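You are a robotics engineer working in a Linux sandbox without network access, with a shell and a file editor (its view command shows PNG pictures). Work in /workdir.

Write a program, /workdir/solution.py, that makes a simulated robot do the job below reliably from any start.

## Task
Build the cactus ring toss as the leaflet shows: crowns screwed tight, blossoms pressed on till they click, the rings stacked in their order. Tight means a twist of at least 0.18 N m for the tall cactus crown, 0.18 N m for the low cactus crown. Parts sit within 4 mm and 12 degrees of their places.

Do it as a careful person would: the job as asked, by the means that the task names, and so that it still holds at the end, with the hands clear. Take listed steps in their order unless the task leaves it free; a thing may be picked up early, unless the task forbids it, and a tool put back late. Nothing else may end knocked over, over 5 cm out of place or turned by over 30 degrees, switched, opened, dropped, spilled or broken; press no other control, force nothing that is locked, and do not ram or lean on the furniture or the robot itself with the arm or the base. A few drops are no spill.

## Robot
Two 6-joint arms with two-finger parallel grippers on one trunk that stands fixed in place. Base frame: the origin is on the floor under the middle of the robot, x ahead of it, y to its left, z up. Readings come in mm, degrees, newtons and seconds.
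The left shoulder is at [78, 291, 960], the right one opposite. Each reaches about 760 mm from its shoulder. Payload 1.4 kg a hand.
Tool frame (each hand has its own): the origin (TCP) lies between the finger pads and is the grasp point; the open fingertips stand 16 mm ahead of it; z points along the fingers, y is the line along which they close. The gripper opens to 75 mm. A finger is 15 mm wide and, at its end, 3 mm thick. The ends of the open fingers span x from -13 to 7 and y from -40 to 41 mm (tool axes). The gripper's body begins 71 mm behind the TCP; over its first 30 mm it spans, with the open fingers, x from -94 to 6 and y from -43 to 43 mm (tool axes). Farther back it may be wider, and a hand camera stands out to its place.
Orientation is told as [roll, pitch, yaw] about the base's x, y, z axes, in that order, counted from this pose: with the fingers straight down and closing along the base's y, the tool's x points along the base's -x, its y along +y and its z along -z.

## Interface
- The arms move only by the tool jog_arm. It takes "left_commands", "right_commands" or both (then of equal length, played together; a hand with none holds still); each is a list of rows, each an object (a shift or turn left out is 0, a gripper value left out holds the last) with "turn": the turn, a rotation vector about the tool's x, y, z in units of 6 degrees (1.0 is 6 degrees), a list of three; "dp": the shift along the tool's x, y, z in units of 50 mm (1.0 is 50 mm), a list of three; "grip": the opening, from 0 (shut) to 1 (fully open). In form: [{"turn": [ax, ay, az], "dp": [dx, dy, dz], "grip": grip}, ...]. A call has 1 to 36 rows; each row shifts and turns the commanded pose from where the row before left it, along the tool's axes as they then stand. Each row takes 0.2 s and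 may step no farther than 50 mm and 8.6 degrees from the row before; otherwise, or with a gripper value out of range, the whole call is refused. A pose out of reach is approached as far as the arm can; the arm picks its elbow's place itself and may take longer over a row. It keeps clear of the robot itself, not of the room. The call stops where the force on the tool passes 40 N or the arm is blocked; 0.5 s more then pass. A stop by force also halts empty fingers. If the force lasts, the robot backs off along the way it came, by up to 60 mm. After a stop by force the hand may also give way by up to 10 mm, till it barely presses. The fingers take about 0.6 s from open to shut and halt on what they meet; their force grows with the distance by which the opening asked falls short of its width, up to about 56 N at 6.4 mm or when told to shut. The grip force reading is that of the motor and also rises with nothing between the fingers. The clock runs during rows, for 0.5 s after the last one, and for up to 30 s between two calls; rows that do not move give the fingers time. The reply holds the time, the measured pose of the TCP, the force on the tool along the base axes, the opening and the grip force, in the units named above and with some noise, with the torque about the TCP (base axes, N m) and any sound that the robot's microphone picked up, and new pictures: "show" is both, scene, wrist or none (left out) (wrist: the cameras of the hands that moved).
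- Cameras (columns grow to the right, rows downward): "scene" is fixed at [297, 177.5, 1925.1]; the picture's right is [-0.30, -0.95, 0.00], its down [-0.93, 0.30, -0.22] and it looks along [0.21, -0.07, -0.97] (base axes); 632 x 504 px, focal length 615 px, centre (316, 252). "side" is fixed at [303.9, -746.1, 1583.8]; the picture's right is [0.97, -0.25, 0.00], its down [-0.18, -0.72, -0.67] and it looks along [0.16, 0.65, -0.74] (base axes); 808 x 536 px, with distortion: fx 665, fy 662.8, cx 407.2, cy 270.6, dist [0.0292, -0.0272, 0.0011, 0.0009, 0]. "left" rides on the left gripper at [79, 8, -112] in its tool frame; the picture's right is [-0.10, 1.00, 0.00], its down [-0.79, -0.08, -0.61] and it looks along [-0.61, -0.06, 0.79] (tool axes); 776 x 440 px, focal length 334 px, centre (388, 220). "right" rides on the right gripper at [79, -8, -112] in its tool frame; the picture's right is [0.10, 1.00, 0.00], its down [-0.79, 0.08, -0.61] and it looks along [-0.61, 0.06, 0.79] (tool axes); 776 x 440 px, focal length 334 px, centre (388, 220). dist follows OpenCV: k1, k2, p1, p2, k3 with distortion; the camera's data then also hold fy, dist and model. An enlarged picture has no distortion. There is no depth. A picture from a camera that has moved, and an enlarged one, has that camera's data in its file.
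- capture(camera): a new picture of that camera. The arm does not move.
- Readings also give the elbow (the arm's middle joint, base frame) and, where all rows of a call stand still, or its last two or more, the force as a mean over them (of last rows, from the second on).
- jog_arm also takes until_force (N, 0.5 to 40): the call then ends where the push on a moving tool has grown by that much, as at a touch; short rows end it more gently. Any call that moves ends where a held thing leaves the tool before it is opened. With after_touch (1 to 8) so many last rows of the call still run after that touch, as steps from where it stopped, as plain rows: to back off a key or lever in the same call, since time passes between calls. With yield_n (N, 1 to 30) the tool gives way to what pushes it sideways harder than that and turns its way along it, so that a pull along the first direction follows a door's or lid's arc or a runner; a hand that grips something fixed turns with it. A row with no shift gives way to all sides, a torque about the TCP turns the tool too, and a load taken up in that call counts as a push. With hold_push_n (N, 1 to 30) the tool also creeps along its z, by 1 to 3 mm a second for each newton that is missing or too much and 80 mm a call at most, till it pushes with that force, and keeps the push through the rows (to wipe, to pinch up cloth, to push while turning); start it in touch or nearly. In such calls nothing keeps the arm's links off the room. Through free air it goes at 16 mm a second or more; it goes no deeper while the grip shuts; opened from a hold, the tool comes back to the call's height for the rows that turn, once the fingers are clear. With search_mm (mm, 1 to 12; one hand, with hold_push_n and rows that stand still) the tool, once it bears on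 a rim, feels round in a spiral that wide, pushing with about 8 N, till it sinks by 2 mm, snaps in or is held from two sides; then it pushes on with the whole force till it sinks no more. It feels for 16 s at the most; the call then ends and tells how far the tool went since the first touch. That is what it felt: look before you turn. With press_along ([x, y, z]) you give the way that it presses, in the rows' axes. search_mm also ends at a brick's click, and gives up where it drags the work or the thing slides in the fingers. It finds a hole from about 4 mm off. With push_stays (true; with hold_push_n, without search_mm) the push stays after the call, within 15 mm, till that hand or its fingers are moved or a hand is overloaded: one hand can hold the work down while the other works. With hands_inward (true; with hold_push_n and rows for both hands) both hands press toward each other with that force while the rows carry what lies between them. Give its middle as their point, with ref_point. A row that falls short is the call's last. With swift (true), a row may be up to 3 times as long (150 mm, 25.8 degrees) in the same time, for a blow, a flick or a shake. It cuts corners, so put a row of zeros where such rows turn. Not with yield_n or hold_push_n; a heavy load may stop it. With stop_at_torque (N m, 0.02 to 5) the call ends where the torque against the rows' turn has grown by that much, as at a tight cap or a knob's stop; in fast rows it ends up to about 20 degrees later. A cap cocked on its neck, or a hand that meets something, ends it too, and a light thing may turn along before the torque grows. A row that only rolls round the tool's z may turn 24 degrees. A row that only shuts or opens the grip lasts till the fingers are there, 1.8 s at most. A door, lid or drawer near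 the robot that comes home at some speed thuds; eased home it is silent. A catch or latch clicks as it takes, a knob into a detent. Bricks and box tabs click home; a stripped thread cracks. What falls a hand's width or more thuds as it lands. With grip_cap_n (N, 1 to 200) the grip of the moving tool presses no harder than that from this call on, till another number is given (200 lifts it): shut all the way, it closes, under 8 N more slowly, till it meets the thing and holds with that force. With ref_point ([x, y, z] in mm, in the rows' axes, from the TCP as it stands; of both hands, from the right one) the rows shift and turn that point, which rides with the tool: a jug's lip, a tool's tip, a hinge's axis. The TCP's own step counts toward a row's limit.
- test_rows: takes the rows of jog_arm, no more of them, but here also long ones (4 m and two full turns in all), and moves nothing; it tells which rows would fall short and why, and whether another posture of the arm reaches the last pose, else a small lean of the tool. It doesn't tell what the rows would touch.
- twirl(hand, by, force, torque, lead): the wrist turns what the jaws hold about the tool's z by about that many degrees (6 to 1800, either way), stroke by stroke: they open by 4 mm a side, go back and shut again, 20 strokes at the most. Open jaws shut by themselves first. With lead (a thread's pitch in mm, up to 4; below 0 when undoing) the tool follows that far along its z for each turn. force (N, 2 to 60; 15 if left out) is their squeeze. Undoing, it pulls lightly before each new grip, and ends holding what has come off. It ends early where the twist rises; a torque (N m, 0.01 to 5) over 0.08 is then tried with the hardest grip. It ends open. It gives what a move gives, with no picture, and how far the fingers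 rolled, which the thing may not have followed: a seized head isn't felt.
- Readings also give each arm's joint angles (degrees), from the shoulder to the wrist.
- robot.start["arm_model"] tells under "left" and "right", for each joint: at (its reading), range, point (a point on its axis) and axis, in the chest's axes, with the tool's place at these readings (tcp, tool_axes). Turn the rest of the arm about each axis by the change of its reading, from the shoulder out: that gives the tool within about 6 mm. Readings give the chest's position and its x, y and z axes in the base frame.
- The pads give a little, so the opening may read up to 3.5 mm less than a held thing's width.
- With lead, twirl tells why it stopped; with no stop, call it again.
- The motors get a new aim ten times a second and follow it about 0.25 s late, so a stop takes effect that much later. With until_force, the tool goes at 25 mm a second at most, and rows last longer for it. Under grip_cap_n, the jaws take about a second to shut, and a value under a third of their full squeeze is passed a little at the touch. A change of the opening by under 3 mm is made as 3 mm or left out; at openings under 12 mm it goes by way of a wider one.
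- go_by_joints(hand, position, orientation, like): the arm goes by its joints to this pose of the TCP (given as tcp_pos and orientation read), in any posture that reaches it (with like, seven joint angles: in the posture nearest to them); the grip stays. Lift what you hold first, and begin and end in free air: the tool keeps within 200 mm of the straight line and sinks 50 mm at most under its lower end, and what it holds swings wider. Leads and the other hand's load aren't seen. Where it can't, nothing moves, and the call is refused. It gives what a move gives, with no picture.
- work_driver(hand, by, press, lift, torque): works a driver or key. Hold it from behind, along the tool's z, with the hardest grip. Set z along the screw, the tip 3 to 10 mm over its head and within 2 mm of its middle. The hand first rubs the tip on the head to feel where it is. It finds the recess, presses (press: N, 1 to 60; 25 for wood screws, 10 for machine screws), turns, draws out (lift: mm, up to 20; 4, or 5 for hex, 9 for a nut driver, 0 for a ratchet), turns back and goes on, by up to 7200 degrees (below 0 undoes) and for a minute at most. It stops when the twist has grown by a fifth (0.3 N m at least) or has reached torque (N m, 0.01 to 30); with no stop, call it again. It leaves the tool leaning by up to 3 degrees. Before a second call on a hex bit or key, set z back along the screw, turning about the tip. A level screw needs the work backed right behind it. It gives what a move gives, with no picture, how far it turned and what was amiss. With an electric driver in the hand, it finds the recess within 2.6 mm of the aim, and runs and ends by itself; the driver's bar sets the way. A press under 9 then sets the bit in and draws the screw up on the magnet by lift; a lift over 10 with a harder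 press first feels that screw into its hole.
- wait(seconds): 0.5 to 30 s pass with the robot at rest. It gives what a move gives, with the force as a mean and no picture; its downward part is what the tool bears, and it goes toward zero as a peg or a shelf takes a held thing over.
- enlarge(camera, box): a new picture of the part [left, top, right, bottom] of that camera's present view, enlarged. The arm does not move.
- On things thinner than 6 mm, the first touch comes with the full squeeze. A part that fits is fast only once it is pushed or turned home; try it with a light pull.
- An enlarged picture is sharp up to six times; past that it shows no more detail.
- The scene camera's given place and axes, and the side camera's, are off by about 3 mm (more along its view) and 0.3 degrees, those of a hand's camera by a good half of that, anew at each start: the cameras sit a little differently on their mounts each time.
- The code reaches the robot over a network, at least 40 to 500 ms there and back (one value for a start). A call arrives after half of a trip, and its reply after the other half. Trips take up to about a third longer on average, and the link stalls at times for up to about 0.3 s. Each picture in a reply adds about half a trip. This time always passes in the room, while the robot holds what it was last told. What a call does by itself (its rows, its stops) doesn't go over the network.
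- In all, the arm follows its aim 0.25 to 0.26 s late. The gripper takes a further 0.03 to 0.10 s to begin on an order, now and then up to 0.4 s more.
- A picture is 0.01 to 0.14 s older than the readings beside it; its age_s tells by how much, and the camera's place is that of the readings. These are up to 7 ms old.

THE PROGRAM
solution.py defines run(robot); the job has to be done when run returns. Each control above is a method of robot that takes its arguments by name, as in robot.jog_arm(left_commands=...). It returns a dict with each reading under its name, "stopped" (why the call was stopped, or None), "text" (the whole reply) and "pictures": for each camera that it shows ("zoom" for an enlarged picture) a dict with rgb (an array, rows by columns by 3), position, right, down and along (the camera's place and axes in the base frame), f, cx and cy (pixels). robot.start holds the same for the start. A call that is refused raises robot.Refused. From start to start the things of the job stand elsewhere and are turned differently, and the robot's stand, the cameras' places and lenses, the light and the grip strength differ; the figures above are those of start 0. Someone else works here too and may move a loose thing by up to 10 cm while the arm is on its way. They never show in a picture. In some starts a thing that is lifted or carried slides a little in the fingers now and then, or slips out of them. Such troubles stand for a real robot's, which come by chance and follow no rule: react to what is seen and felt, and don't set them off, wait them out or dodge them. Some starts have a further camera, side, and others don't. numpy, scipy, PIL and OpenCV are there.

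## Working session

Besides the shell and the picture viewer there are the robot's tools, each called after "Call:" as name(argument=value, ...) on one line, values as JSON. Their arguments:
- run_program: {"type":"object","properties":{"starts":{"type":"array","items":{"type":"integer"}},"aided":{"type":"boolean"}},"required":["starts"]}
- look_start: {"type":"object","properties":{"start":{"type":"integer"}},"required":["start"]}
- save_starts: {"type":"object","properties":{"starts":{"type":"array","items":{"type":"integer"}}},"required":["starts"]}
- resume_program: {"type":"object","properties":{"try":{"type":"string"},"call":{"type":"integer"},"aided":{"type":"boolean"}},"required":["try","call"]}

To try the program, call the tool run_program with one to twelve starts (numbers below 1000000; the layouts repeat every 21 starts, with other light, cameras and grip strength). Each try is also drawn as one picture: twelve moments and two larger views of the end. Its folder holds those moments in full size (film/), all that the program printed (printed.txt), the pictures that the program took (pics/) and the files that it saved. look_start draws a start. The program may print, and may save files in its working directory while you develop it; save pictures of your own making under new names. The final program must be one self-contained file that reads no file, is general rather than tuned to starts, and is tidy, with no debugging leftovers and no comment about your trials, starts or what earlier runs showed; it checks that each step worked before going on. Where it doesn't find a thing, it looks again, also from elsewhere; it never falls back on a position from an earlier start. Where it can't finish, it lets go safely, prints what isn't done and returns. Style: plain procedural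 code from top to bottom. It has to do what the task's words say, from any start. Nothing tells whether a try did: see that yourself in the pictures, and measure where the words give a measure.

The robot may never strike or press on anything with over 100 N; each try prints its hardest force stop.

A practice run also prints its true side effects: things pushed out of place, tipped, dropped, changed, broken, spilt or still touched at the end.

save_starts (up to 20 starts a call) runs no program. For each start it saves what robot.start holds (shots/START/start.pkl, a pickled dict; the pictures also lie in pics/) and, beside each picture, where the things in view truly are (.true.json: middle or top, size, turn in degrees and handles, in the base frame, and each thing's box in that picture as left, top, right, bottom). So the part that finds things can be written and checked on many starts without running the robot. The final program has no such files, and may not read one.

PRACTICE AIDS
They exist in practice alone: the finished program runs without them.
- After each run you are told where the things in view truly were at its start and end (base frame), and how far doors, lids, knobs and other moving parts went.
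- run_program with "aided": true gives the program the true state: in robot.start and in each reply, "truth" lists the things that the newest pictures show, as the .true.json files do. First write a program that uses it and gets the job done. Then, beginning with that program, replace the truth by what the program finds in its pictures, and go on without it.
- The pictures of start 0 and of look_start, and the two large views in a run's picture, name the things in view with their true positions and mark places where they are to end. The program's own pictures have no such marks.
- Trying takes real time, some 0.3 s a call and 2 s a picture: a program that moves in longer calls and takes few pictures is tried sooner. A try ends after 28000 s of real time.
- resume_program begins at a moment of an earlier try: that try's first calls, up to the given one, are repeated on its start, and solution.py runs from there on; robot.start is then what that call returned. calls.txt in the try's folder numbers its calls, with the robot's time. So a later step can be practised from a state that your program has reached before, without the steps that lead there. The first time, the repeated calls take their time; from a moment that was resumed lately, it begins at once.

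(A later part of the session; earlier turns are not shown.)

```bash
cd /workdir; cat src/p3_arms.py
```

```text
# ---------------------------------------------------------------- the arms

LOWEST = np.array([-140, -88, 19, -88, -88, -118])
HIGHEST = np.array([140, 118, 175, 88, 88, 118])
BACKLASH = np.array([0.165, 0, 0, 0, 0.07, 0.05])  # degrees by which a joint trails its motor
LAG = BACKLASH + [0.2, 0.8, 0.45, 0.45, 0.4, 0.25]  # and, with the motor's friction, its command
SAG = np.array([0, 0.05, 0.1, 0, 0, 0])
STIFFNESS = np.array([1.4, 1.4, 1.4, 0.26, 0.175, 0.175])  # N m per degree
UPPER_ARM, FOREARM, CRANK, WRIST, HAND = 264.0, 252.24, 13.76, 74.0, np.array([44, 0, 166.3])
FULL_OPENING = 75.0


def links(q):
    """Upper arm, forearm, wrist and tool, seen from the shoulder, at the joint angles q."""
    upper = turn(Z, q[..., 0]) @ shift([20, 0, 0]) @ turn(Y, q[..., 1])
    fore = upper @ shift([0, 0, UPPER_ARM]) @ turn(Y, q[..., 2] - CRANK)
    wrist = fore @ shift([0, 0, FOREARM]) @ turn(Y, q[..., 3] + CRANK)
    return upper, fore, wrist, wrist @ shift([0, 0, WRIST]) @ turn(X, q[..., 4]) @ turn(Z, q[..., 5]) @ shift(HAND)


def angles(T):
    """Joint angles for a tool pose seen from the shoulder; out of reach gives a straight elbow."""
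    centre = T[..., :3, 3] - T[..., :3, :3] @ HAND
    swing = bearing(centre)
    M = turn(Z, -swing)[..., :3, :3] @ T[..., :3, :3]
    pitch = np.arctan2(M[..., 0, 2], M[..., 2, 2]) % (2 * np.pi)
    out = norm(centre[..., :2], axis=-1) - 20 - WRIST * np.sin(pitch)
    up = centre[..., 2] - WRIST * np.cos(pitch)
    bend = np.arccos(np.clip((out ** 2 + up ** 2 - UPPER_ARM ** 2 - FOREARM ** 2) / (2 * UPPER_ARM * FOREARM), -1, 1))
    lean = np.arctan2(out, up) - np.arctan2(FOREARM * np.sin(bend), UPPER_ARM + FOREARM * np.cos(bend))
    rest = [lean, bend, pitch - lean - bend, -np.arcsin(np.clip(M[..., 1, 2], -1, 1)),
            np.arctan2(M[..., 1, 0], M[..., 1, 1])]
    return np.stack([swing, *np.degrees(rest)], axis=-1) + [0, 0, CRANK, -CRANK, 0, 0]


def flex(q):
    """Degrees by which the arm's own weight bends its joints."""
    upper, fore, pitch = np.moveaxis(np.radians(np.cumsum(q[..., 1:4], -1) - [0, CRANK, 0]), -1, 0)
    aside = np.radians(q[..., 4])
    hand = np.sin(pitch) * (1 + np.cos(aside)) / 2
    elbow = 0.15 * np.sin(fore) + 0.06 * hand
    return np.stack([0 * hand, elbow + 0.28 * np.sin(upper), elbow, 0.7 * hand, 0.8 * np.sin(aside) * np.cos(pitch),
                     0 * hand], -1)


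def frames(arm, q):
    return [arm.drift @ arm.base @ link for link in links(q + arm.offsets + flex(q))]


def tool_at(arm, q):
    return frames(arm, q)[3]


def joints_for(arm, T):
    q = angles(inverse(arm.drift @ arm.base) @ T) - arm.offsets
    return q - flex(q)


def leeway(arm, q):
    """Degrees left to the nearest joint limit."""
    return np.minimum(np.minimum(q - LOWEST, HIGHEST - q).min(-1), q[..., 2] + arm.offsets[2] + 0.2 - LOWEST[2])


def read_pose(reply, name):
    T = shift(reply[name + '_tcp_pos'])
    T[:3, :3] = Rotation.from_euler('xyz', reply[name + '_orientation'], degrees=True).as_matrix()
    return T @ DOWN


def new_arm(name, side):
    start = world.robot.start
    shoulder = shift([60, 300 * side, 960])
    q = angles(inverse(shoulder) @ read_pose(start, name))
    mount = inverse(read_pose(start, name)) @ camera_pose(start['pictures'][name])
    return Record(name=name, side=side, shoulder=shoulder, base=shoulder, drift=np.eye(4), offsets=np.zeros(6),
                  given_mount=mount, mount=mount, q=q, goal=q, command=q, opening=start[name + '_opening'],
                  held=None, grasp=None, gape=FULL_OPENING, escape=None, calibrated=False)


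def other(arm):
    return world.arms[arm is world.arms[0]]


# ---------------------------------------------------------------- keeping clear

# Balls that fill the hand: x, y, z, radius. A finger's y counts from its inner face.
FINGER = np.array([[-3, 1.5, 13, 1.5], [5, 1.5, 13, 1.5], [4, 3, 3, 3.5], [-4, 3, 3, 3.5], [-12, 3, 3, 3.5],
                   [2, 5, -11, 5.5], [-10, 5, -11, 5.5], [-23, 4, -11, 4.5], [0, 7.5, -27, 8], [-18, 7.5, -27, 8],
                   [-36, 6, -27, 6.5], [-4, 11, -45, 11], [-26, 11, -45, 11], [-50, 9, -44, 9], [-70, 8, -52, 8],
                   [-86, 11, -58, 11], [-5, 20, -60, 11], [-32, 20, -60, 11], [-60, 20, -60, 11], [-86, 24, -58, 9]])
PALM = np.array([[x, y, -73, 13] for x in (-6, -44, -82) for y in (-31, 0, 31)]
                + [[-44, 0, z, 31] for z in (-100, -135, -170)]
                + [[x, 4, -119, 7] for x in (0, 20, 40, 60)] + [[82, 8, -117, 17]])
LIMBS = (np.array([[0, 0, 90, 45], [0, 0, 170, 45], [0, 0, 264, 58]]),
         np.array([[0, 0, 70, 50], [0, 0, 135, 45], [0, 0, 195, 40], [0, 0, 252, 40]]),
         np.array([[0, 0, 35, 38], [-48, 0, 74, 34], [-75, 0, 74, 34]]))


def hand_balls(tools, opening, side):
    """Centres (one set for each tool pose) and radii of balls that fill a hand."""
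    finger = FINGER[:, :3] + np.outer(np.broadcast_to(opening, len(tools)) / 2, [0, 1, 0])[:, None]
    groups = finger, finger * [1, -1, 1], PALM[:, :3] * [1, side, 1]
    return np.concatenate([placed(tools, g) for g in groups], axis=1), np.r_[FINGER[:, 3], FINGER[:, 3], PALM[:, 3]]


def balls(arm, q, opening, load=True):
    """Centres (one set for each row of q) and radii of balls that fill the arm and what it holds."""
    chain = frames(arm, q)
    groups = [(placed(frame, limb[:, :3]), limb[:, 3]) for frame, limb in zip(chain, LIMBS)]
    groups.append(hand_balls(chain[3], opening, arm.side))
    if arm.held and load:
        groups.append((placed(chain[3] @ arm.grasp, arm.held.kind.sparse), np.full(40, 2)))
    return np.concatenate([g[0] for g in groups], axis=1), np.concatenate([g[1] for g in groups])


def headroom(points, radii):
    """For each set of balls, the room over the table. The fingertips may come very near to it."""
    return ((points[..., 2] - world.table - radii) * np.where(radii < 4, 4, 1)).min(-1)


def box_distance(x, y, z, half):
    return corner(corner(np.abs(x) - half[0], np.abs(y) - half[1]), np.abs(z) - half[2])


def room(points, radii, things, enough=30.0):
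    """For each set of balls, the least distance to these things, as far as it is less than enough."""
    flat, sizes = points.reshape(-1, 3), np.tile(radii, len(points))
    x, y, z = flat.T.copy()
    least = np.full(len(flat), enough)
    for thing in things:
        middle, half = middle_of(thing), np.abs(thing.T[:3, :3]) @ thing.kind.half + enough
        near = np.flatnonzero(np.abs(y - middle[1]) - sizes < half[1])
        near = near[np.maximum(np.abs(x[near] - middle[0]) - half[0], z[near] - middle[2] - half[2]) < sizes[near]]
        if len(near):
            distance = thing.kind.solid(*local(thing.T, flat[near]).T.copy()) - sizes[near]
            least[near] = np.minimum(least[near], distance)
    return least.reshape(len(points), -1).min(1)


def clearance(arm, q, opening, things=None, load=True, partner=None, enough=30.0):
    """For each row of q, the distance to the nearest obstacle. partner: postures of the other arm to avoid."""
    points, radii = balls(arm, q, opening, load)
    beam = local(arm.base @ shift([-2, -300 * arm.side, -92]), points[:, 4:])
    beam = box_distance(*np.moveaxis(beam, -1, 0), [123, 420, 26]) - radii[4:] - 6
    # Behind the board the room may overhang the table, so nothing high goes there.
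    back = world.back[0] - 0.09 * np.abs(points[..., 1] - world.back[1])
    overhang = corner(back - points[..., 0], world.table + 345 - points[..., 2])
    least = np.minimum(np.minimum((overhang - radii).min(1), beam.min(1)), headroom(points, radii))
    things = [t for t in (world.things if things is None else things) if t is not arm.held]
    least = np.minimum(least, room(points, radii, things + world.fences, enough))
    if partner is not None:
        theirs, sizes = balls(other(arm), partner, other(arm).opening)
        for centre, size in zip(theirs[:, sizes > 8].reshape(-1, 3), np.tile(sizes[sizes > 8], len(theirs))):
            least = np.minimum(least, (norm(points - centre, axis=-1) - radii).min(1) - size - 25)
    return least


# ---------------------------------------------------------------- moving

def follow_motors(arm, pose):
    """Where the joints have been drawn to, now that the motors stand as for this pose of the tool."""
    motors = angles(inverse(arm.shoulder) @ pose)
    arm.q = np.clip(arm.q, motors - BACKLASH, motors + BACKLASH)


def take_readings(reply):
    world.reply = reply
    for arm in world.arms:
        follow_motors(arm, read_pose(reply, arm.name))
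        arm.opening = reply[arm.name + '_opening']


def rows_to(arm, commands):
    """The rows that take the arm's command through these joint angles."""
    rows = []
    for command in commands:
        step = gap(links(command)[3], links(arm.command)[3])
        pieces = int(max(norm(step[:3]) / 46, norm(step[3:]) / 7.8)) + 1
        poses = links(np.linspace(arm.command, command, pieces + 1))[3]
        for move in inverse(poses[:-1]) @ poses[1:]:
            rows.append({'dp': (move[:3, 3] / 50).tolist(),
                         'turn': (Rotation.from_matrix(move[:3, :3]).as_rotvec(degrees=True) / 6).tolist()})
        arm.command = command
    return rows


def rows_along(arm, path, extra=0):
    """Rows for a path of joint angles, each joint led by as much as its friction holds it back."""
    path = np.vstack([arm.goal, path])
    lead = LAG * np.tanh(np.diff(path, axis=0) / 0.02) - SAG
    for arm.goal in path:
        arm.q = np.clip(arm.q, arm.goal - 0.7, arm.goal + 0.7)
    return rows_to(arm, np.clip(path[1:] + lead + extra, LOWEST + 0.5, HIGHEST - 0.5))


def start_afresh(arm):
    """The robot has made the arm's measured pose its command."""
    arm.goal = arm.command = angles(inverse(arm.shoulder) @ read_pose(world.reply, arm.name))


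def play(arm, rows, **options):
    for first in range(0, len(rows), 36):
        take_readings(world.robot.jog_arm(**{arm.name + '_commands': rows[first:first + 36]}, **options))
        if world.reply['stopped']:
            for each in world.arms:
                start_afresh(each)
            raise Trouble(world.reply['stopped'])


def eased(count):
    share = np.arange(1, count + 1) / count
    return share - 0.7 * np.sin(2 * np.pi * share) / (2 * np.pi)


def joints_along(arm, poses):
    """Joint angles for tool poses that are in reach or very nearly so."""
    path = np.clip(joints_for(arm, poses), LOWEST + 0.6, HIGHEST - 0.6)
    if max(norm(gap(A, B) * [1, 1, 1, 1.5, 1.5, 1.5]) for A, B in zip(tool_at(arm, path), poses)) > 4:
        raise Trouble('a pose is out of reach')
    return path


def straight(arm, T, speed):
    """Joint angles along the straight way from the arm's goal to T, at about that many mm a second."""
    start = tool_at(arm, arm.goal)
    step = gap(T, start)
    count = int(max(norm(step[:3]), 4 * norm(step[3:])) / (0.2 * speed)) + 1
    return joints_along(arm, np.array([nudged(start, step * share) for share in eased(count)]))


def glide(arm, T, speed=60):
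    play(arm, rows_along(arm, straight(arm, T, speed)))


def settle(arm, tolerance=1.2):
    """In free air, work off what the joints still lack of their goal."""
    for _ in range(3):
        step = gap(tool_at(arm, arm.goal), tool_at(arm, arm.q))
        if norm(step[:3] * [1, 1, 0.7]) < tolerance:
            break
        lack = arm.goal - arm.q
        way = np.sign(lack) * (np.abs(lack) > [0.06, 0.12, 0.12, 0.2, 0.2, 0.4])
        lead = np.maximum(way * (arm.command - arm.goal + 0.8 * lack), way * (0.75 * way * LAG - SAG))
        play(arm, rows_to(arm, [np.where(way, arm.goal + way * np.minimum(lead, LAG + 1.5), arm.command)]))


def set_fingers(arm, opening, **options):
    play(arm, [{'grip': min(opening / FULL_OPENING, 1.0)}], **options)


def route(arm, goal):
    """Joint angles, from the arm's present goal on, between which the way to this goal is free, or None.

    The way keeps well above and away from things if it can, and comes closer only where it has to.
    """
    ends = np.array([arm.goal, goal])
    tools = tool_at(arm, ends)
    partner = other(arm).q[None]
    at_ends = np.minimum(clearance(arm, ends, arm.opening, partner=partner), 8)
    offsets = [(50, 0, 0), (110, 0, 0), (190, 0, 0), (20, 45, 0), (35, 70, 0), (110, 80, 0), (35, 150, 0), (110, 170, 0),
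               (0, -70, 0), (50, -50, 0), (40, 20, 70), (40, 20, -70)]
    vias = [shift(heading(swing + 90) * aside - heading(swing) * back + [0, 0, up]) @ T
            for swing, T in zip(ends[:, 0], tools) for up, back, aside in offsets]
    vias += [tool(arm.shoulder[:3, 3] + heading(a) * out + [0, 0, up], a, tilt)
             for a in (*ends[:, 0], ends[:, 0].mean(), -15 * arm.side)
             for out, up, tilt in ((280, 50, 20), (380, 40, 35), (350, -90, 20), (480, -80, 45))]
    vias = joints_for(arm, np.array(vias))
    vias = vias[leeway(arm, vias) > 2]
    nodes = np.vstack([ends, vias[clearance(arm, vias, arm.opening, partner=partner) > 3]])

    def length(a, b):
        return norm((nodes[a] - nodes[b]) * [9, 8, 6, 4, 3, 2])

    def risk(a, b):
        path = np.linspace(nodes[a], nodes[b], int(length(a, b) / 12) + 3)
        away = tool_at(arm, path)[:, None, :3, 3] - tools[:, :3, 3]
        free = clearance(arm, path, arm.opening, partner=partner)
        for care, cost in ((1, 0), (0.5, 500), (0.15, 2000))[:3 if arm.calibrated else 1]:
            high = (away[..., 2] > 0.6 * care * norm(away[..., :2], axis=-1) - 12).any(1)
            high |= away[:, 0, 2] + tools[0, 2, 3] > world.table + 110
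            margin = np.minimum((at_ends - 2 + 0.1 * care * norm(away, axis=-1)).min(1), 14 if arm.calibrated else 28)
            if high.all() and (free > margin).all():
                return cost
        return np.inf

    queue, done = [(0.0, 0.0, [0], True)], set()
    while queue and queue[0][0] < np.inf:
        guess, cost, way, checked = heapq.heappop(queue)
        if way[-1] in done:
            continue
        if not checked:
            extra = risk(*way[-2:])
            heapq.heappush(queue, (guess + extra, cost + extra, way, True))
        elif way[-1] == 1:
            return nodes[way]
        else:
            done.add(way[-1])
            for i in set(range(len(nodes))) - done:
                so_far = cost + length(way[-1], i) + 60
                heapq.heappush(queue, (so_far + length(i, 1), so_far, way + [i], False))
    return None


def travel(arm, goal):
    """Go to these joint angles by a free way."""
    if np.abs(goal - arm.goal).max() < 0.05:
        return
    way, path = route(arm, goal), []
    if way is None:
        raise Trouble('no free way for the %s arm' % arm.name)
    for a, b in zip(way, way[1:]):
        steps = np.array([gap(B, A) for poses in [links(np.linspace(a, b, 9))[3]] for A, B in zip(poses, poses[1:])])
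        count = int(8 * max(norm(steps[:, :3], axis=1).max() / 28, norm(steps[:, 3:], axis=1).max() / 5.5)) + 2
        path.append(a + np.outer(eased(count), b - a))
    play(arm, rows_along(arm, np.vstack(path)))
    if norm(gap(tool_at(arm, arm.goal), tool_at(arm, arm.q))[:3]) > 15:
        here = {name: world.reply[arm.name + '_' + reading] for name, reading in
                (('position', 'tcp_pos'), ('orientation', 'orientation'), ('like', 'joint angles'))}
        start_afresh(arm)
        take_readings(world.robot.go_by_joints(hand=arm.name, **here))
        raise Trouble('the %s arm did not get where it was sent' % arm.name)


def park(arm):
    travel(arm, angles(inverse(arm.shoulder) @ tool([215, 550 * arm.side, 1030], 55 * arm.side, 10)))
```

```bash
cd /workdir; cat src/p5_plan.py; cat src/p4_look.py
```

```text
# ---------------------------------------------------------------- planning grasps

REGRASP = 1.5  # what each taking or leaving of a part counts for, beside its strain
HOVER = 18  # height over a post's top at which a part arrives


def gape(widths, goals=False):
    """How far the fingers stand apart beside a part: less so at its goal, where room is short."""
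    return np.minimum(widths + np.where(goals, 10, 16), FULL_OPENING)


def backed(T, share=1.0):
    """The tool drawn back and up from a grasp, to where its camera looks at the part."""
    return raised(T @ shift([0, 0, -30 * share]), 35 * share)


def passage(tools, widths, rises, goals):
    """Tool poses and openings on the way to and from grasps: four with the fingers apart, three with the part."""
    poses = [backed(tools, share) for share in (0, 0.2, 0.5, 1)] + [raised(tools, rises * s) for s in (0.3, 0.65, 1)]
    return np.concatenate(poses), np.concatenate([gape(widths, goals)] * 4 + [widths] * 3)


def strain(arm, poses):
    """How awkward these tool poses are for the arm; infinite where it can't take them."""
    q = joints_for(arm, poses)
    margin = leeway(arm, q)
    return np.where(margin > 1, 5 / np.maximum(margin, 1) + (q[..., 4] / 70) ** 2 + (q[..., 5] / 130) ** 2, np.inf)


def options_at(what, places, others=(), rise=50, cost=0, goal=False):
    """Every arm and grip that could hold this kind of part at these places, which differ by level moves only."""
    tools = places[0] @ what.grips
    grips = np.flatnonzero(tools[:, 2, 2] < (0.05 if goal else -0.3))
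    outmost = placed(tools[grips], np.array([[82, 0, -117], [5, 0, 13]]))[..., 2] - [17, 1.5]
    grips = grips[outmost.min(1) > world.table + 0.7]
    costs = np.array([[strain(arm, place @ what.grips[grips]) for place in places] for arm in world.arms])
    costs += REGRASP + cost + what.drawbacks[grips] / 2 + 2 * np.maximum(tools[grips, 2, 2] + 0.6, 0)
    costs += (0.5 if goal else 5) * tools[grips, 2, 1] ** 2
    costs += goal * 8 * np.maximum(tools[grips, 2, 0], 0) ** 0.5  # a camera above the part can't see the post
    reached = np.flatnonzero((costs < np.inf).any((0, 1)))
    for batch in np.array_split(reached, len(reached) // 60 + 1) if len(reached) else []:
        points, radii = hand_balls(*passage(tools[grips[batch]], what.widths[grips[batch]], rise, goal), 0)
        own = room(points[:4 * len(batch)], radii, [new_thing(what, places[0], FIXED)], 4.0).reshape(4, -1).min(0)
        free = np.minimum(room(points, radii, others, 4.0), headroom(points, radii)).reshape(7, -1).min(0)
        costs[..., batch] += np.where((own > 1.5) & (free > 3), (4 - own) / 2, np.inf)
    hand, place, grip = np.nonzero(costs < np.inf)
    return Record(places=places, rises=np.full(len(places), rise), goals=np.full(len(places), goal),
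                  hand=hand, place=place, grip=grips[grip], cost=costs[hand, place, grip])


def crowding(arm, part, poses, openings):
    """How tight each passage is for the whole arm; infinite where it doesn't fit."""
    q = joints_for(arm, poses)
    least = clearance(arm, q, openings, [t for t in world.things if t is not part], load=False, enough=10.0)
    least = np.where(leeway(arm, q) > 1, least, 0).reshape(7, -1).min(0)
    return np.where(least > 3, np.maximum(10 - least, 0) / 4, np.inf)


def cheapest_way(part, start, ends, stages=(), topples=()):
    """The first move of the cheapest chain of grasps from the part's place to one of the ends, or None.

    Places and grasps are the nodes of a graph. Its edges are tried for room only as they come into question.
    A part that is left at a place of the topples falls over into the like place of the stages.
    """
    groups = [start, *stages, *ends, *stages, *topples]
    places, rises, goals, hand, grip, cost = (np.concatenate([getattr(g, name) for g in groups])
                                              for name in ('places', 'rises', 'goals', 'hand', 'grip', 'cost'))
    firsts = np.cumsum([0] + [len(g.places) for g in groups])
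    at = np.concatenate([g.place + first for g, first in zip(groups, firsts)])
    first_end, count = firsts[1 + len(stages)], firsts[1 + len(stages) + len(ends)]
    node = np.where(at < count, at, 1 + (at - count) % max(first_end - 1, 1))
    grasp, leaving = count + 2 * grip + hand, at >= first_end
    tail, head = np.where(leaving, grasp, node), np.where(leaving, node, grasp)
    size, tried = count + 2 * len(part.kind.grips), np.zeros(len(cost), bool)
    cost += world.mishaps * world.dice.random(size)[grasp]  # so that a move that failed is not simply repeated
    for _ in range(150):
        live = cost < np.inf
        graph = csr_matrix((cost[live], (tail[live], head[live])), shape=(size, size))
        since = dijkstra(graph, True, 0)
        until, onward, _ = dijkstra(graph.T, True, np.arange(first_end, count), True, min_only=True)
        if until[0] == np.inf:
            return None
        used = live & (onward[tail] == head)
        chain = [0]
        while onward[chain[-1]] >= 0:
            chain.append(onward[chain[-1]])
        used &= np.isin(tail, chain)
        if tried[used].all():
            move = np.flatnonzero(used & (tail == chain[1]))[0]
            return Record(cost=until[0], arm=world.arms[hand[move]], part=part, grip=part.kind.grips[grip[move]],
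                          width=part.kind.widths[grip[move]], rise=rises[0], to=places[at[move]], final=goals[at[move]])
        through = since[tail] + cost + until[head] - 9 * used - ((at == 0) | goals[at])
        batch = np.argsort(np.where(tried, np.inf, through))[:80]
        for which, arm in enumerate(world.arms):
            edges = batch[(hand[batch] == which) & ~tried[batch]]
            if len(edges):
                place, by = at[edges], grip[edges]
                way = passage(places[place] @ part.kind.grips[by], part.kind.widths[by], rises[place], goals[place])
                cost[edges] += crowding(arm, part, *way)
        tried[batch] = True
    return None


def free_spots(what):
    """A few places on the table, among the things, with room to set such a part down."""
    x, y = combinations(np.arange(200, 800, 20.0), np.arange(-500, 500, 20.0))
    points = np.column_stack([x, y, np.full(len(x), world.table + 8)])
    points = points[[cv2.pointPolygonTest(world.field, (a, b), True) > 0.75 * what.radius for a, b in points[:, :2]]]
    space = room(points[:, None], np.array([what.radius]), world.things + world.fences, 50.0)
    reach = np.array([norm((points - arm.base[:3, 3])[:, :2], axis=1) for arm in world.arms])
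    worth = space - 0.2 * np.abs(reach.min(0) - 440) - 0.1 * np.maximum(reach.max(0) - 600, 0)
    spots = []
    for point in points[space > 5][np.argsort(-worth[space > 5])]:
        if len(spots) < 6 and all(norm(point - spot) > 80 for spot in spots):
            spots.append(point)
    return np.array(spots).reshape(-1, 3) - [0, 0, 8]


def stages(what):
    """Poses in which such a part can be set down for a new grasp: one set for each way it can lie."""
    spots = free_spots(what)
    spot, yaw = combinations(np.arange(len(spots)), np.arange(0, 360, 24))
    return [shift(spots[spot]) @ turn(Z, yaw) @ shift(-placed(rest, what.middle[None])[0] * [1, 1, 0]) @ rest
            for rest in what.rests[:2 if family(what) in ('arm', 'crown') else 1] if len(spots)]


def goal_options(step):
    """Where a step's part may be let go: in any turn that fits, at its seat or somewhat above it."""
    seats = world.board.T @ shift([step.post, 0, step.height]) @ turn(Z, step.turns)
    near = [t for t in world.things if t is world.board or t.carrier] if len(seats) == 1 else []
    return [options_at(step.kind, raised(seats, drop), near, step.entry + HOVER - step.height - drop, drop / 20, True)
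            for drop in step.drops]


def start_options(part):
    """How a part can be taken up. One that is caught on a post has to be lifted off it."""
    x, y, z = local(world.board.T, part.T[:3, 3])
    rise = max([50] + [top + HOVER - z for post, top in ((TALL_POST, 150), (MID_POST, 102)) if span(x - post, y) < 6])
    return options_at(part.kind, part.T[None], [t for t in world.things + world.fences if t is not part], rise)


def leaning(lying):
    """For poses of a cactus arm on its side, those in which it stands just too aslant to stay up and falls into them."""
    side = np.sign(lying[0, 2, 1])
    aslant = turn(Y, 12) @ turn(X, 15 * side)
    aslant = shift([0, 12 * side, -placed(aslant, KINDS['cactus arm'].skin)[:, 2].min()]) @ aslant
    return lying @ inverse(KINDS['cactus arm'].rests[int(side < 0)]) @ aslant


def plan(step, parts):
    """The next move towards getting one of these parts to the step's seat, or None."""
    def best(ways):
        return min((way for way in ways if way), key=lambda way: way.cost, default=None)

    what, goals = step.kind, goal_options(step)
    starts = [(part, start) for part in parts for start in [start_options(part)] if len(start.cost)]
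    # How the hole of a lying trunk is turned can't be seen, so such a one is first stood up.
    fallen = [(part, start) for part, start in starts if family(what) == 'trunk' and abs(part.T[2, 2]) < 0.95]
    starts = [pair for pair in starts if pair not in fallen]
    direct = best(cheapest_way(part, start, goals) for part, start in starts)
    if direct and direct.cost < 8 or not starts + fallen:
        return direct
    resting = [options_at(what, places) for places in stages(what)]
    topples = [options_at(what, leaning(group.places), cost=0.5) for group in resting if family(what) == 'arm']
    return (best([direct] + [cheapest_way(part, start, goals, resting, topples) for part, start in starts])
            or best(cheapest_way(part, start, resting) for part, start in fallen if resting))


def leaflet_steps():
    """The leaflet's order. Heights count from the board's foot: the part's seat, and the top that it must pass."""
    def step(name, post, height, entry, turns=np.arange(0, 360, 15), drops=(0,)):
        return Record(kind=KINDS[name], post=post, height=height, entry=entry, turns=np.array(turns), drops=drops,
                      part=None, done=False)

    quarters = [0, 90, 180, 270]
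    return [step('long trunk', TALL_POST, 24, 150, quarters, (1, 12, 25, 45)),
            step('long trunk', MID_POST, 24, 102, quarters, (1, 12, 25)),
            step('cactus arm', TALL_POST, 64, 150, [180], (1, 15, 35)),
            step('cactus arm', MID_POST, 64, 102, [0], (1,)),
            step('short trunk', TALL_POST, 90, 150, quarters, (1, 12, 25)),
            step('cactus arm', TALL_POST, 112, 150, [0], (1,)),
            step('tall crown', TALL_POST, 138, 150, drops=(3.5,)),
            step('low crown', MID_POST, 90, 102, drops=(3.5,)),
            step('pink blossom', TALL_POST, 196, 203),
            step('yellow blossom', MID_POST, 124, 131),
            step('barrel', PEG, 24, 45)] + [
        step(name + ' ring', PEG, 24 + 11 * i, 88, drops=(2, 9, 18))
        for i, name in enumerate(('red', 'orange', 'white', 'blue'))]


# ---------------------------------------------------------------- looking

SIGHT = np.array([-0.34, 0, 0.94])  # the middle of what a hand camera sees past the fingers, in tool axes


def hide_arms(view, skip=None):
    """Blank out whatever the arms cover in a picture."""
    mask = np.zeros(view.labels.shape, np.uint8)
    for arm in world.arms:
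        centres, radii = balls(arm, arm.q[None], arm.opening, load=False)
        if arm is not skip:
            paint(mask, view, centres[0], radii + (3 if arm.calibrated else 15))
            continue
        for side in (1, -1):
            wedge = np.array([[7, 0, 16], [-6, 0, 16], [7, 4, 16], [7, 25, -52], [-94, 0, -50], [7, 0, -60]])
            wedge = (wedge + [0, arm.opening / 2, 0]) * [1, side, 1]
            xy = pixels(view, placed(view.eye.T @ inverse(arm.mount), wedge)).astype(np.int32)
            cv2.fillConvexPoly(mask, cv2.convexHull(xy), 1)
        mask[int(view.centre[1] + 0.3 * view.f):] = 1
    view.labels[(cv2.dilate(mask, square(9)) > 0) & np.isin(view.labels, (TABLE, WHITE))] = OTHER
    return view


def box_around(view, point):
    """The part of a whole picture that shows about 300 mm across, around the point."""
    size = np.array(view.rgb.shape[1::-1])
    part = size * min(0.5, 300 * view.f / norm(point - view.eye.T[:3, 3]) / size[0])
    start = np.clip(pixels(view, point[None])[0] - part / 2, 0, size - part)
    return [int(v) for v in (*start, *(start + part))]


def scene_view(point=None):
    """A picture from the scene camera, enlarged around the point if one is given."""
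    if point is None:
        picture = world.robot.capture(camera='scene')['pictures']['scene']
    else:
        picture = world.robot.enlarge(camera='scene', box=box_around(world.overview, point))['pictures']['zoom']
    return hide_arms(new_view(picture, 'scene', world.scene_eye))


def look_closer(views, point):
    """Put an enlarged picture of the point before these views, unless one of them is that already."""
    if not any(in_picture(view, point, 0.17) for view in views if view is not world.overview):
        views.insert(0, scene_view(point))


def hand_view(arm, point=None):
    """A picture from the hand's camera, enlarged around the point if one is given."""
    if point is None:
        picture = world.robot.capture(camera=arm.name)['pictures'][arm.name]
    else:
        whole = world.robot.start['pictures'][arm.name]
        lens = Record(eye=Record(T=tool_at(arm, arm.q) @ arm.mount), f=whole['f'], rgb=whole['rgb'],
                      centre=np.array([whole['cx'], whole['cy']]))
        picture = world.robot.enlarge(camera=arm.name, box=box_around(lens, point))['pictures']['zoom']
    follow_motors(arm, camera_pose(picture) @ inverse(arm.given_mount))
    eye = posed(inverse(arm.drift) @ tool_at(arm, arm.q) @ arm.mount, CALIBRATED if arm.calibrated else UNCALIBRATED)
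    view = hide_arms(new_view(picture, arm.name, eye), skip=arm)
    view.q = arm.q
    return view


def trust_eye(arm, view):
    """From now on reckon the hand's place from where the fit has put its camera."""
    arm.drift = view.eye.T @ inverse(view.eye.expected)


def aim_camera(arm, target, yaw, tilt, distance, partner):
    """Bring the hand's camera to see the target, as nearly from the wished side and distance as may be.

    partner: postures of the other arm that must stay free. Tells whether a place was found.
    """
    turns, tips, steps = combinations(np.arange(-48, 49, 12), np.arange(-20, 21, 10), [0, 60, 130, 220, 330])
    poses = tool([0, 0, 0], yaw + turns, tilt + tips - 20)
    sight = poses[:, :3, :3] @ SIGHT
    eyes = target - (distance + steps)[:, None] * sight
    q = joints_for(arm, shift(eyes - poses[:, :3, :3] @ arm.mount[:3, 3]) @ poses)
    cost = (turns / 25) ** 2 + np.abs(tips) / 15 + steps / 150
    usable = np.flatnonzero(leeway(arm, q) > 5)
    if len(usable):
        lines = target - sight[usable, None] * np.arange(40, 260, 8.0)[:, None]
        centres, radii = balls(other(arm), partner[:1], other(arm).opening, load=False)
        free = (norm(lines[:, :, None] - centres[0, radii > 8], axis=-1) - radii[radii > 8]).min((1, 2))
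        things = [t for t in world.things if t is not other(arm).held]
        cost[usable] += 3 * (np.minimum(free, room(lines, np.zeros(lines.shape[1]), things)) < 12)
        free = clearance(arm, q[usable], arm.opening, enough=60.0, partner=partner)
        usable = usable[free > (20 if arm.calibrated else 50)]
    for goal in q[usable[np.argsort(cost[usable])[:24:3]]]:
        if route(arm, goal) is not None:
            travel(arm, goal)
            return True
    return False


def bring_round(view):
    """Turn a camera whose direction is known only roughly till the map falls on the right colours."""
    points = np.vstack([placed(t.T, t.kind.probes[::2 if t.kind.colour == WOOD else 15]) for t in world.things])
    colours = np.concatenate([[t.kind.colour] * len(t.kind.probes[::2 if t.kind.colour == WOOD else 15])
                              for t in world.things])
    grid = np.arange(-9, 9.1, 1.5)
    turns = Rotation.from_rotvec(np.column_stack(combinations(grid, grid, grid[2:-2:2])), degrees=True).as_matrix()
    p = local(view.eye.T, points) @ turns
    xy = view.centre + view.f * p[..., :2] / np.maximum(p[..., 2:], 1)
    scores = np.zeros(len(turns))
    for colour in set(colours) - {WHITE}:
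        merit = (view.labels == colour) - 0.4 * (view.labels == TABLE)
        scores += sample(cv2.GaussianBlur(merit.astype(np.float32), (0, 0), 4), xy[:, colours == colour]).sum(1)
    view.eye.T[:3, :3] = view.eye.T[:3, :3] @ turns[scores.argmax()]


def fit_arm(arm, views):
    """Find the joint offsets, the shoulder's place and the camera's seat that explain these views."""
    def adopt(x):
        arm.offsets, arm.base, arm.mount = x[:6], nudged(arm.shoulder, np.r_[x[6:11], 0]), nudged(arm.given_mount, x[11:])

    def misfit(x):
        adopt(x)
        eyes = tool_at(arm, np.array([v.q for v in views])) @ arm.mount
        misses = np.array([w @ gap(eye, v.eye.T) for w, eye, v in zip(whiten, eyes, views)])
        return np.r_[(misses / np.sqrt(1 + norm(misses, axis=1, keepdims=True) / 4)).ravel(), x / leeways]

    leeways = np.array([2.5] * 6 + [15, 8, 8, 0.4, 1] + [1.8] * 3 + [0.2] * 3)
    slack = np.diag([0.15] * 3 + [0.003] * 3)
    whiten = [np.linalg.cholesky(inverse(inverse(v.eye.firmness) + slack)).T for v in views]
    adopt(least_squares(misfit, np.zeros(17), x_scale=leeways).x)
    arm.calibrated = True
    for view in views:
        view.eye.T = tool_at(arm, view.q) @ arm.mount
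        view.eye.expected, view.eye.play = view.eye.T.copy(), CALIBRATED


def face_board(views):
    """The board's outline is the same both ways round; its posts tell which way it lies."""
    posts = np.array([[x, 0, z] for x, top in ((TALL_POST, 130), (MID_POST, 84)) for z in range(40, top, 5)])
    ways = [world.board.T, world.board.T @ turn(Z, 180)]
    shown = [np.concatenate([seen_labels(v, placed(T, posts)) for v in views]) for T in ways]
    world.board.T = ways[np.argmax([np.sum(s == WOOD) - 2 * np.isin(s, (TABLE, WHITE)).sum() for s in shown])]
    world.board.expected = world.board.T.copy()


def find_leaflet(views):
    """Box in the broad patch behind the board where no camera has seen the bare table."""
    centre = world.board.T[:3, 3]
    x, y = np.meshgrid(np.arange(70, 250, 4.0), np.arange(-520, 520, 4.0), indexing='ij')
    points = centre + np.stack([x, y, 0 * x], -1)
    labels = np.array([seen_labels(view, points) for view in views])
    paper, bare = (labels == WHITE).sum(0), (labels == TABLE).sum(0)
    covered = cv2.morphologyEx((paper > 1.5 * bare).astype(np.uint8), cv2.MORPH_CLOSE, square(9))
    covered = cv2.morphologyEx(covered, cv2.MORPH_OPEN, np.ones((7, 21), np.uint8))
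    _, patches, boxes, _ = cv2.connectedComponentsWithStats(covered)
    lean, front, middle, half = 0.0, 85.0, 0.0, 220.0
    if len(boxes) > 1:
        patch = patches == 1 + boxes[1:, 4].argmax()
        across = np.flatnonzero(patch.any(0))
        side, edge = y[0, across], x[patch.argmax(0)[across], 0]
        lean = np.median((edge[len(edge) // 2:][:len(edge) // 2] - edge[:len(edge) // 2]) / (4 * (len(edge) // 2)))
        front = np.percentile(edge - lean * side, 30)
        foot = side[edge - lean * side < front + 14]
        middle, half = (foot.min() + foot.max()) / 2, np.ptp(foot) / 2 + 6

    def shape(a, b, c):
        return box_distance(a - 0.15 * c - 110, b, c - 150, [114, half, 150])

    T = shift(centre + [front + lean * middle, middle, 0]) @ turn(Z, -np.degrees(np.arctan(lean)))
    box = Record(solid=shape, middle=np.array([130, 0, 150]), half=np.array([140, half, 150]))
    world.fences = [new_thing(box, T, FIXED)]


def review(views, things, least=0.7):
    """Fit these things to fresh views, and strike those from the map that the views don't bear out."""
    fit(views, with_landmarks(things), (3, 1.5, 0.8, 0.5))
    for thing in things:
        score, shown = agreement(best_views(views, thing), thing)
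        if shown > 0.5 and thing is not world.board:
            thing.score = score
            if score < (least if thing.kind.colour == GREEN else 0.5):
                world.things.remove(thing)


def follow_board(views):
    """Find the board again, should it have been shifted; what is on it goes along."""
    board = world.board
    fit(views, assembly(), (5, 3, 1.5, 0.8), eyes=False)
    if agreement(views, board)[0] < 0.6:
        world.things.remove(board)
        found = identify(views, views[-1], board.T[:3, 3] + [0, 0, 12], [board.kind])
        world.things.append(board)
        if found and found.score > agreement(views, board)[0]:
            board.T = found.T @ turn(Z, 180 * (found.T[:3, 0] @ board.T[:3, 0] < 0))
            for thing in assembly()[1:]:
                thing.T = board.T @ thing.seat


def survey():
    """With the arms aside, bring the map up to date from the scene camera. Gives the views taken."""
    for arm in sorted(world.arms, key=lambda a: -tool_at(a, a.q)[2, 3]):
        park(arm)
    world.overview = scene_view()
    views, doubtful = [world.overview], []
    if world.board:
        follow_board(views)
    for thing in (t for t in world.things if t is not world.board and not t.carrier):
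        score, shown = agreement([world.overview], thing)
        if shown > 0.5 and score < 0.6:
            doubtful.append(thing)
            look_closer(views, middle_of(thing))
    if doubtful:
        review(views, doubtful)
    discover(views, [WOOD])
    for colour in PART_COLOURS:
        for seed in blobs(world.overview, colour) if lacking(colour, 0.7) else []:
            look_closer(views, seed)
    discover(views)
    return views


def look_about(arm):
    """Hand pictures of the arm's half of the table from many postures."""
    views = []
    for x, y, yaw, tilt, distance in ((-110, 380, 45, 35, 320), (60, 330, 5, 55, 400), (-170, 200, 0, 22, 330),
                                      (0, 60, -20, 60, 330), (-20, 170, -85, 42, 330), (-190, -40, -75, 38, 320),
                                      (0, 150, 25, 45, 330)):
        target = world.board.T[:3, 3] + [x, y * arm.side, 0]
        if aim_camera(arm, target, yaw * arm.side, tilt, distance, other(arm).q[None]):
            views.append(hand_view(arm))
    park(arm)
    return views


def get_bearings():
    """Map the table and learn how the arms and their cameras really stand."""
    above = survey()
    if world.board is None:
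        raise Trouble('the board is not to be seen')
    world.board.play = np.array([30, 30, 100, 0.05, 0.05, 30])
    fit(above, [world.board], eyes=False)
    rise = world.board.T[2, 3] - world.table
    world.table += rise
    world.board.play, world.board.expected = LEVEL, world.board.T.copy()
    for thing in world.things:
        thing.expected[2, 3] += rise * (thing is not world.board)
    fit(above, world.things, eyes=False)
    world.back = world.board.T[:2, 3] + [70, 0]
    world.fences = [new_thing(world.board.kind, world.board.T @ turn(Z, 180), FIXED)]
    own = [look_about(arm) for arm in world.arms]
    views = own[0] + own[1]
    for view in views:
        bring_round(view)
        fit([view], [new_thing(t.kind, t.T, FIXED) for t in world.things], (12, 8, 6, 4, 3, 2, 1.5, 1))
    face_board(views)
    for arm, its in zip(world.arms, own):
        fit_arm(arm, its)
    world.scene_eye.play = np.array([3, 3, 4, 0.3, 0.3, 0.3])
    for last in (False, True):
        find_leaflet(above[-1:] + views)
        review(above + views, list(world.things), least=0.85 if last else 0.75)
        discover(above + views, (WOOD,) + PART_COLOURS)
        for view in views:
            view.eye.play = UNCALIBRATED
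        fit(above + views, world.things, (3, 2, 1, 0.6, 0.5))
        for arm, its in zip(world.arms, own):
            fit_arm(arm, its)
    world.scene_eye.expected, world.scene_eye.play = world.scene_eye.T.copy(), FIXED
    world.board.score = 1.0
    world.field = cv2.convexHull(np.vstack([placed(t.T, t.kind.sparse)[:, :2] for t in world.things]).astype(np.float32))


def set_up(robot):
    world.__dict__.update(robot=robot, things=[], board=None, fences=[], tints={}, reply=robot.start,
                          dice=np.random.default_rng(0), mishaps=0)
    world.arms = [new_arm('left', 1), new_arm('right', -1)]
    world.table = world.arms[0].shoulder[2, 3] - 240
    world.back = np.array([520.0, 0.0])
    world.scene_eye = posed(camera_pose(robot.start['pictures']['scene']), FIXED)
```

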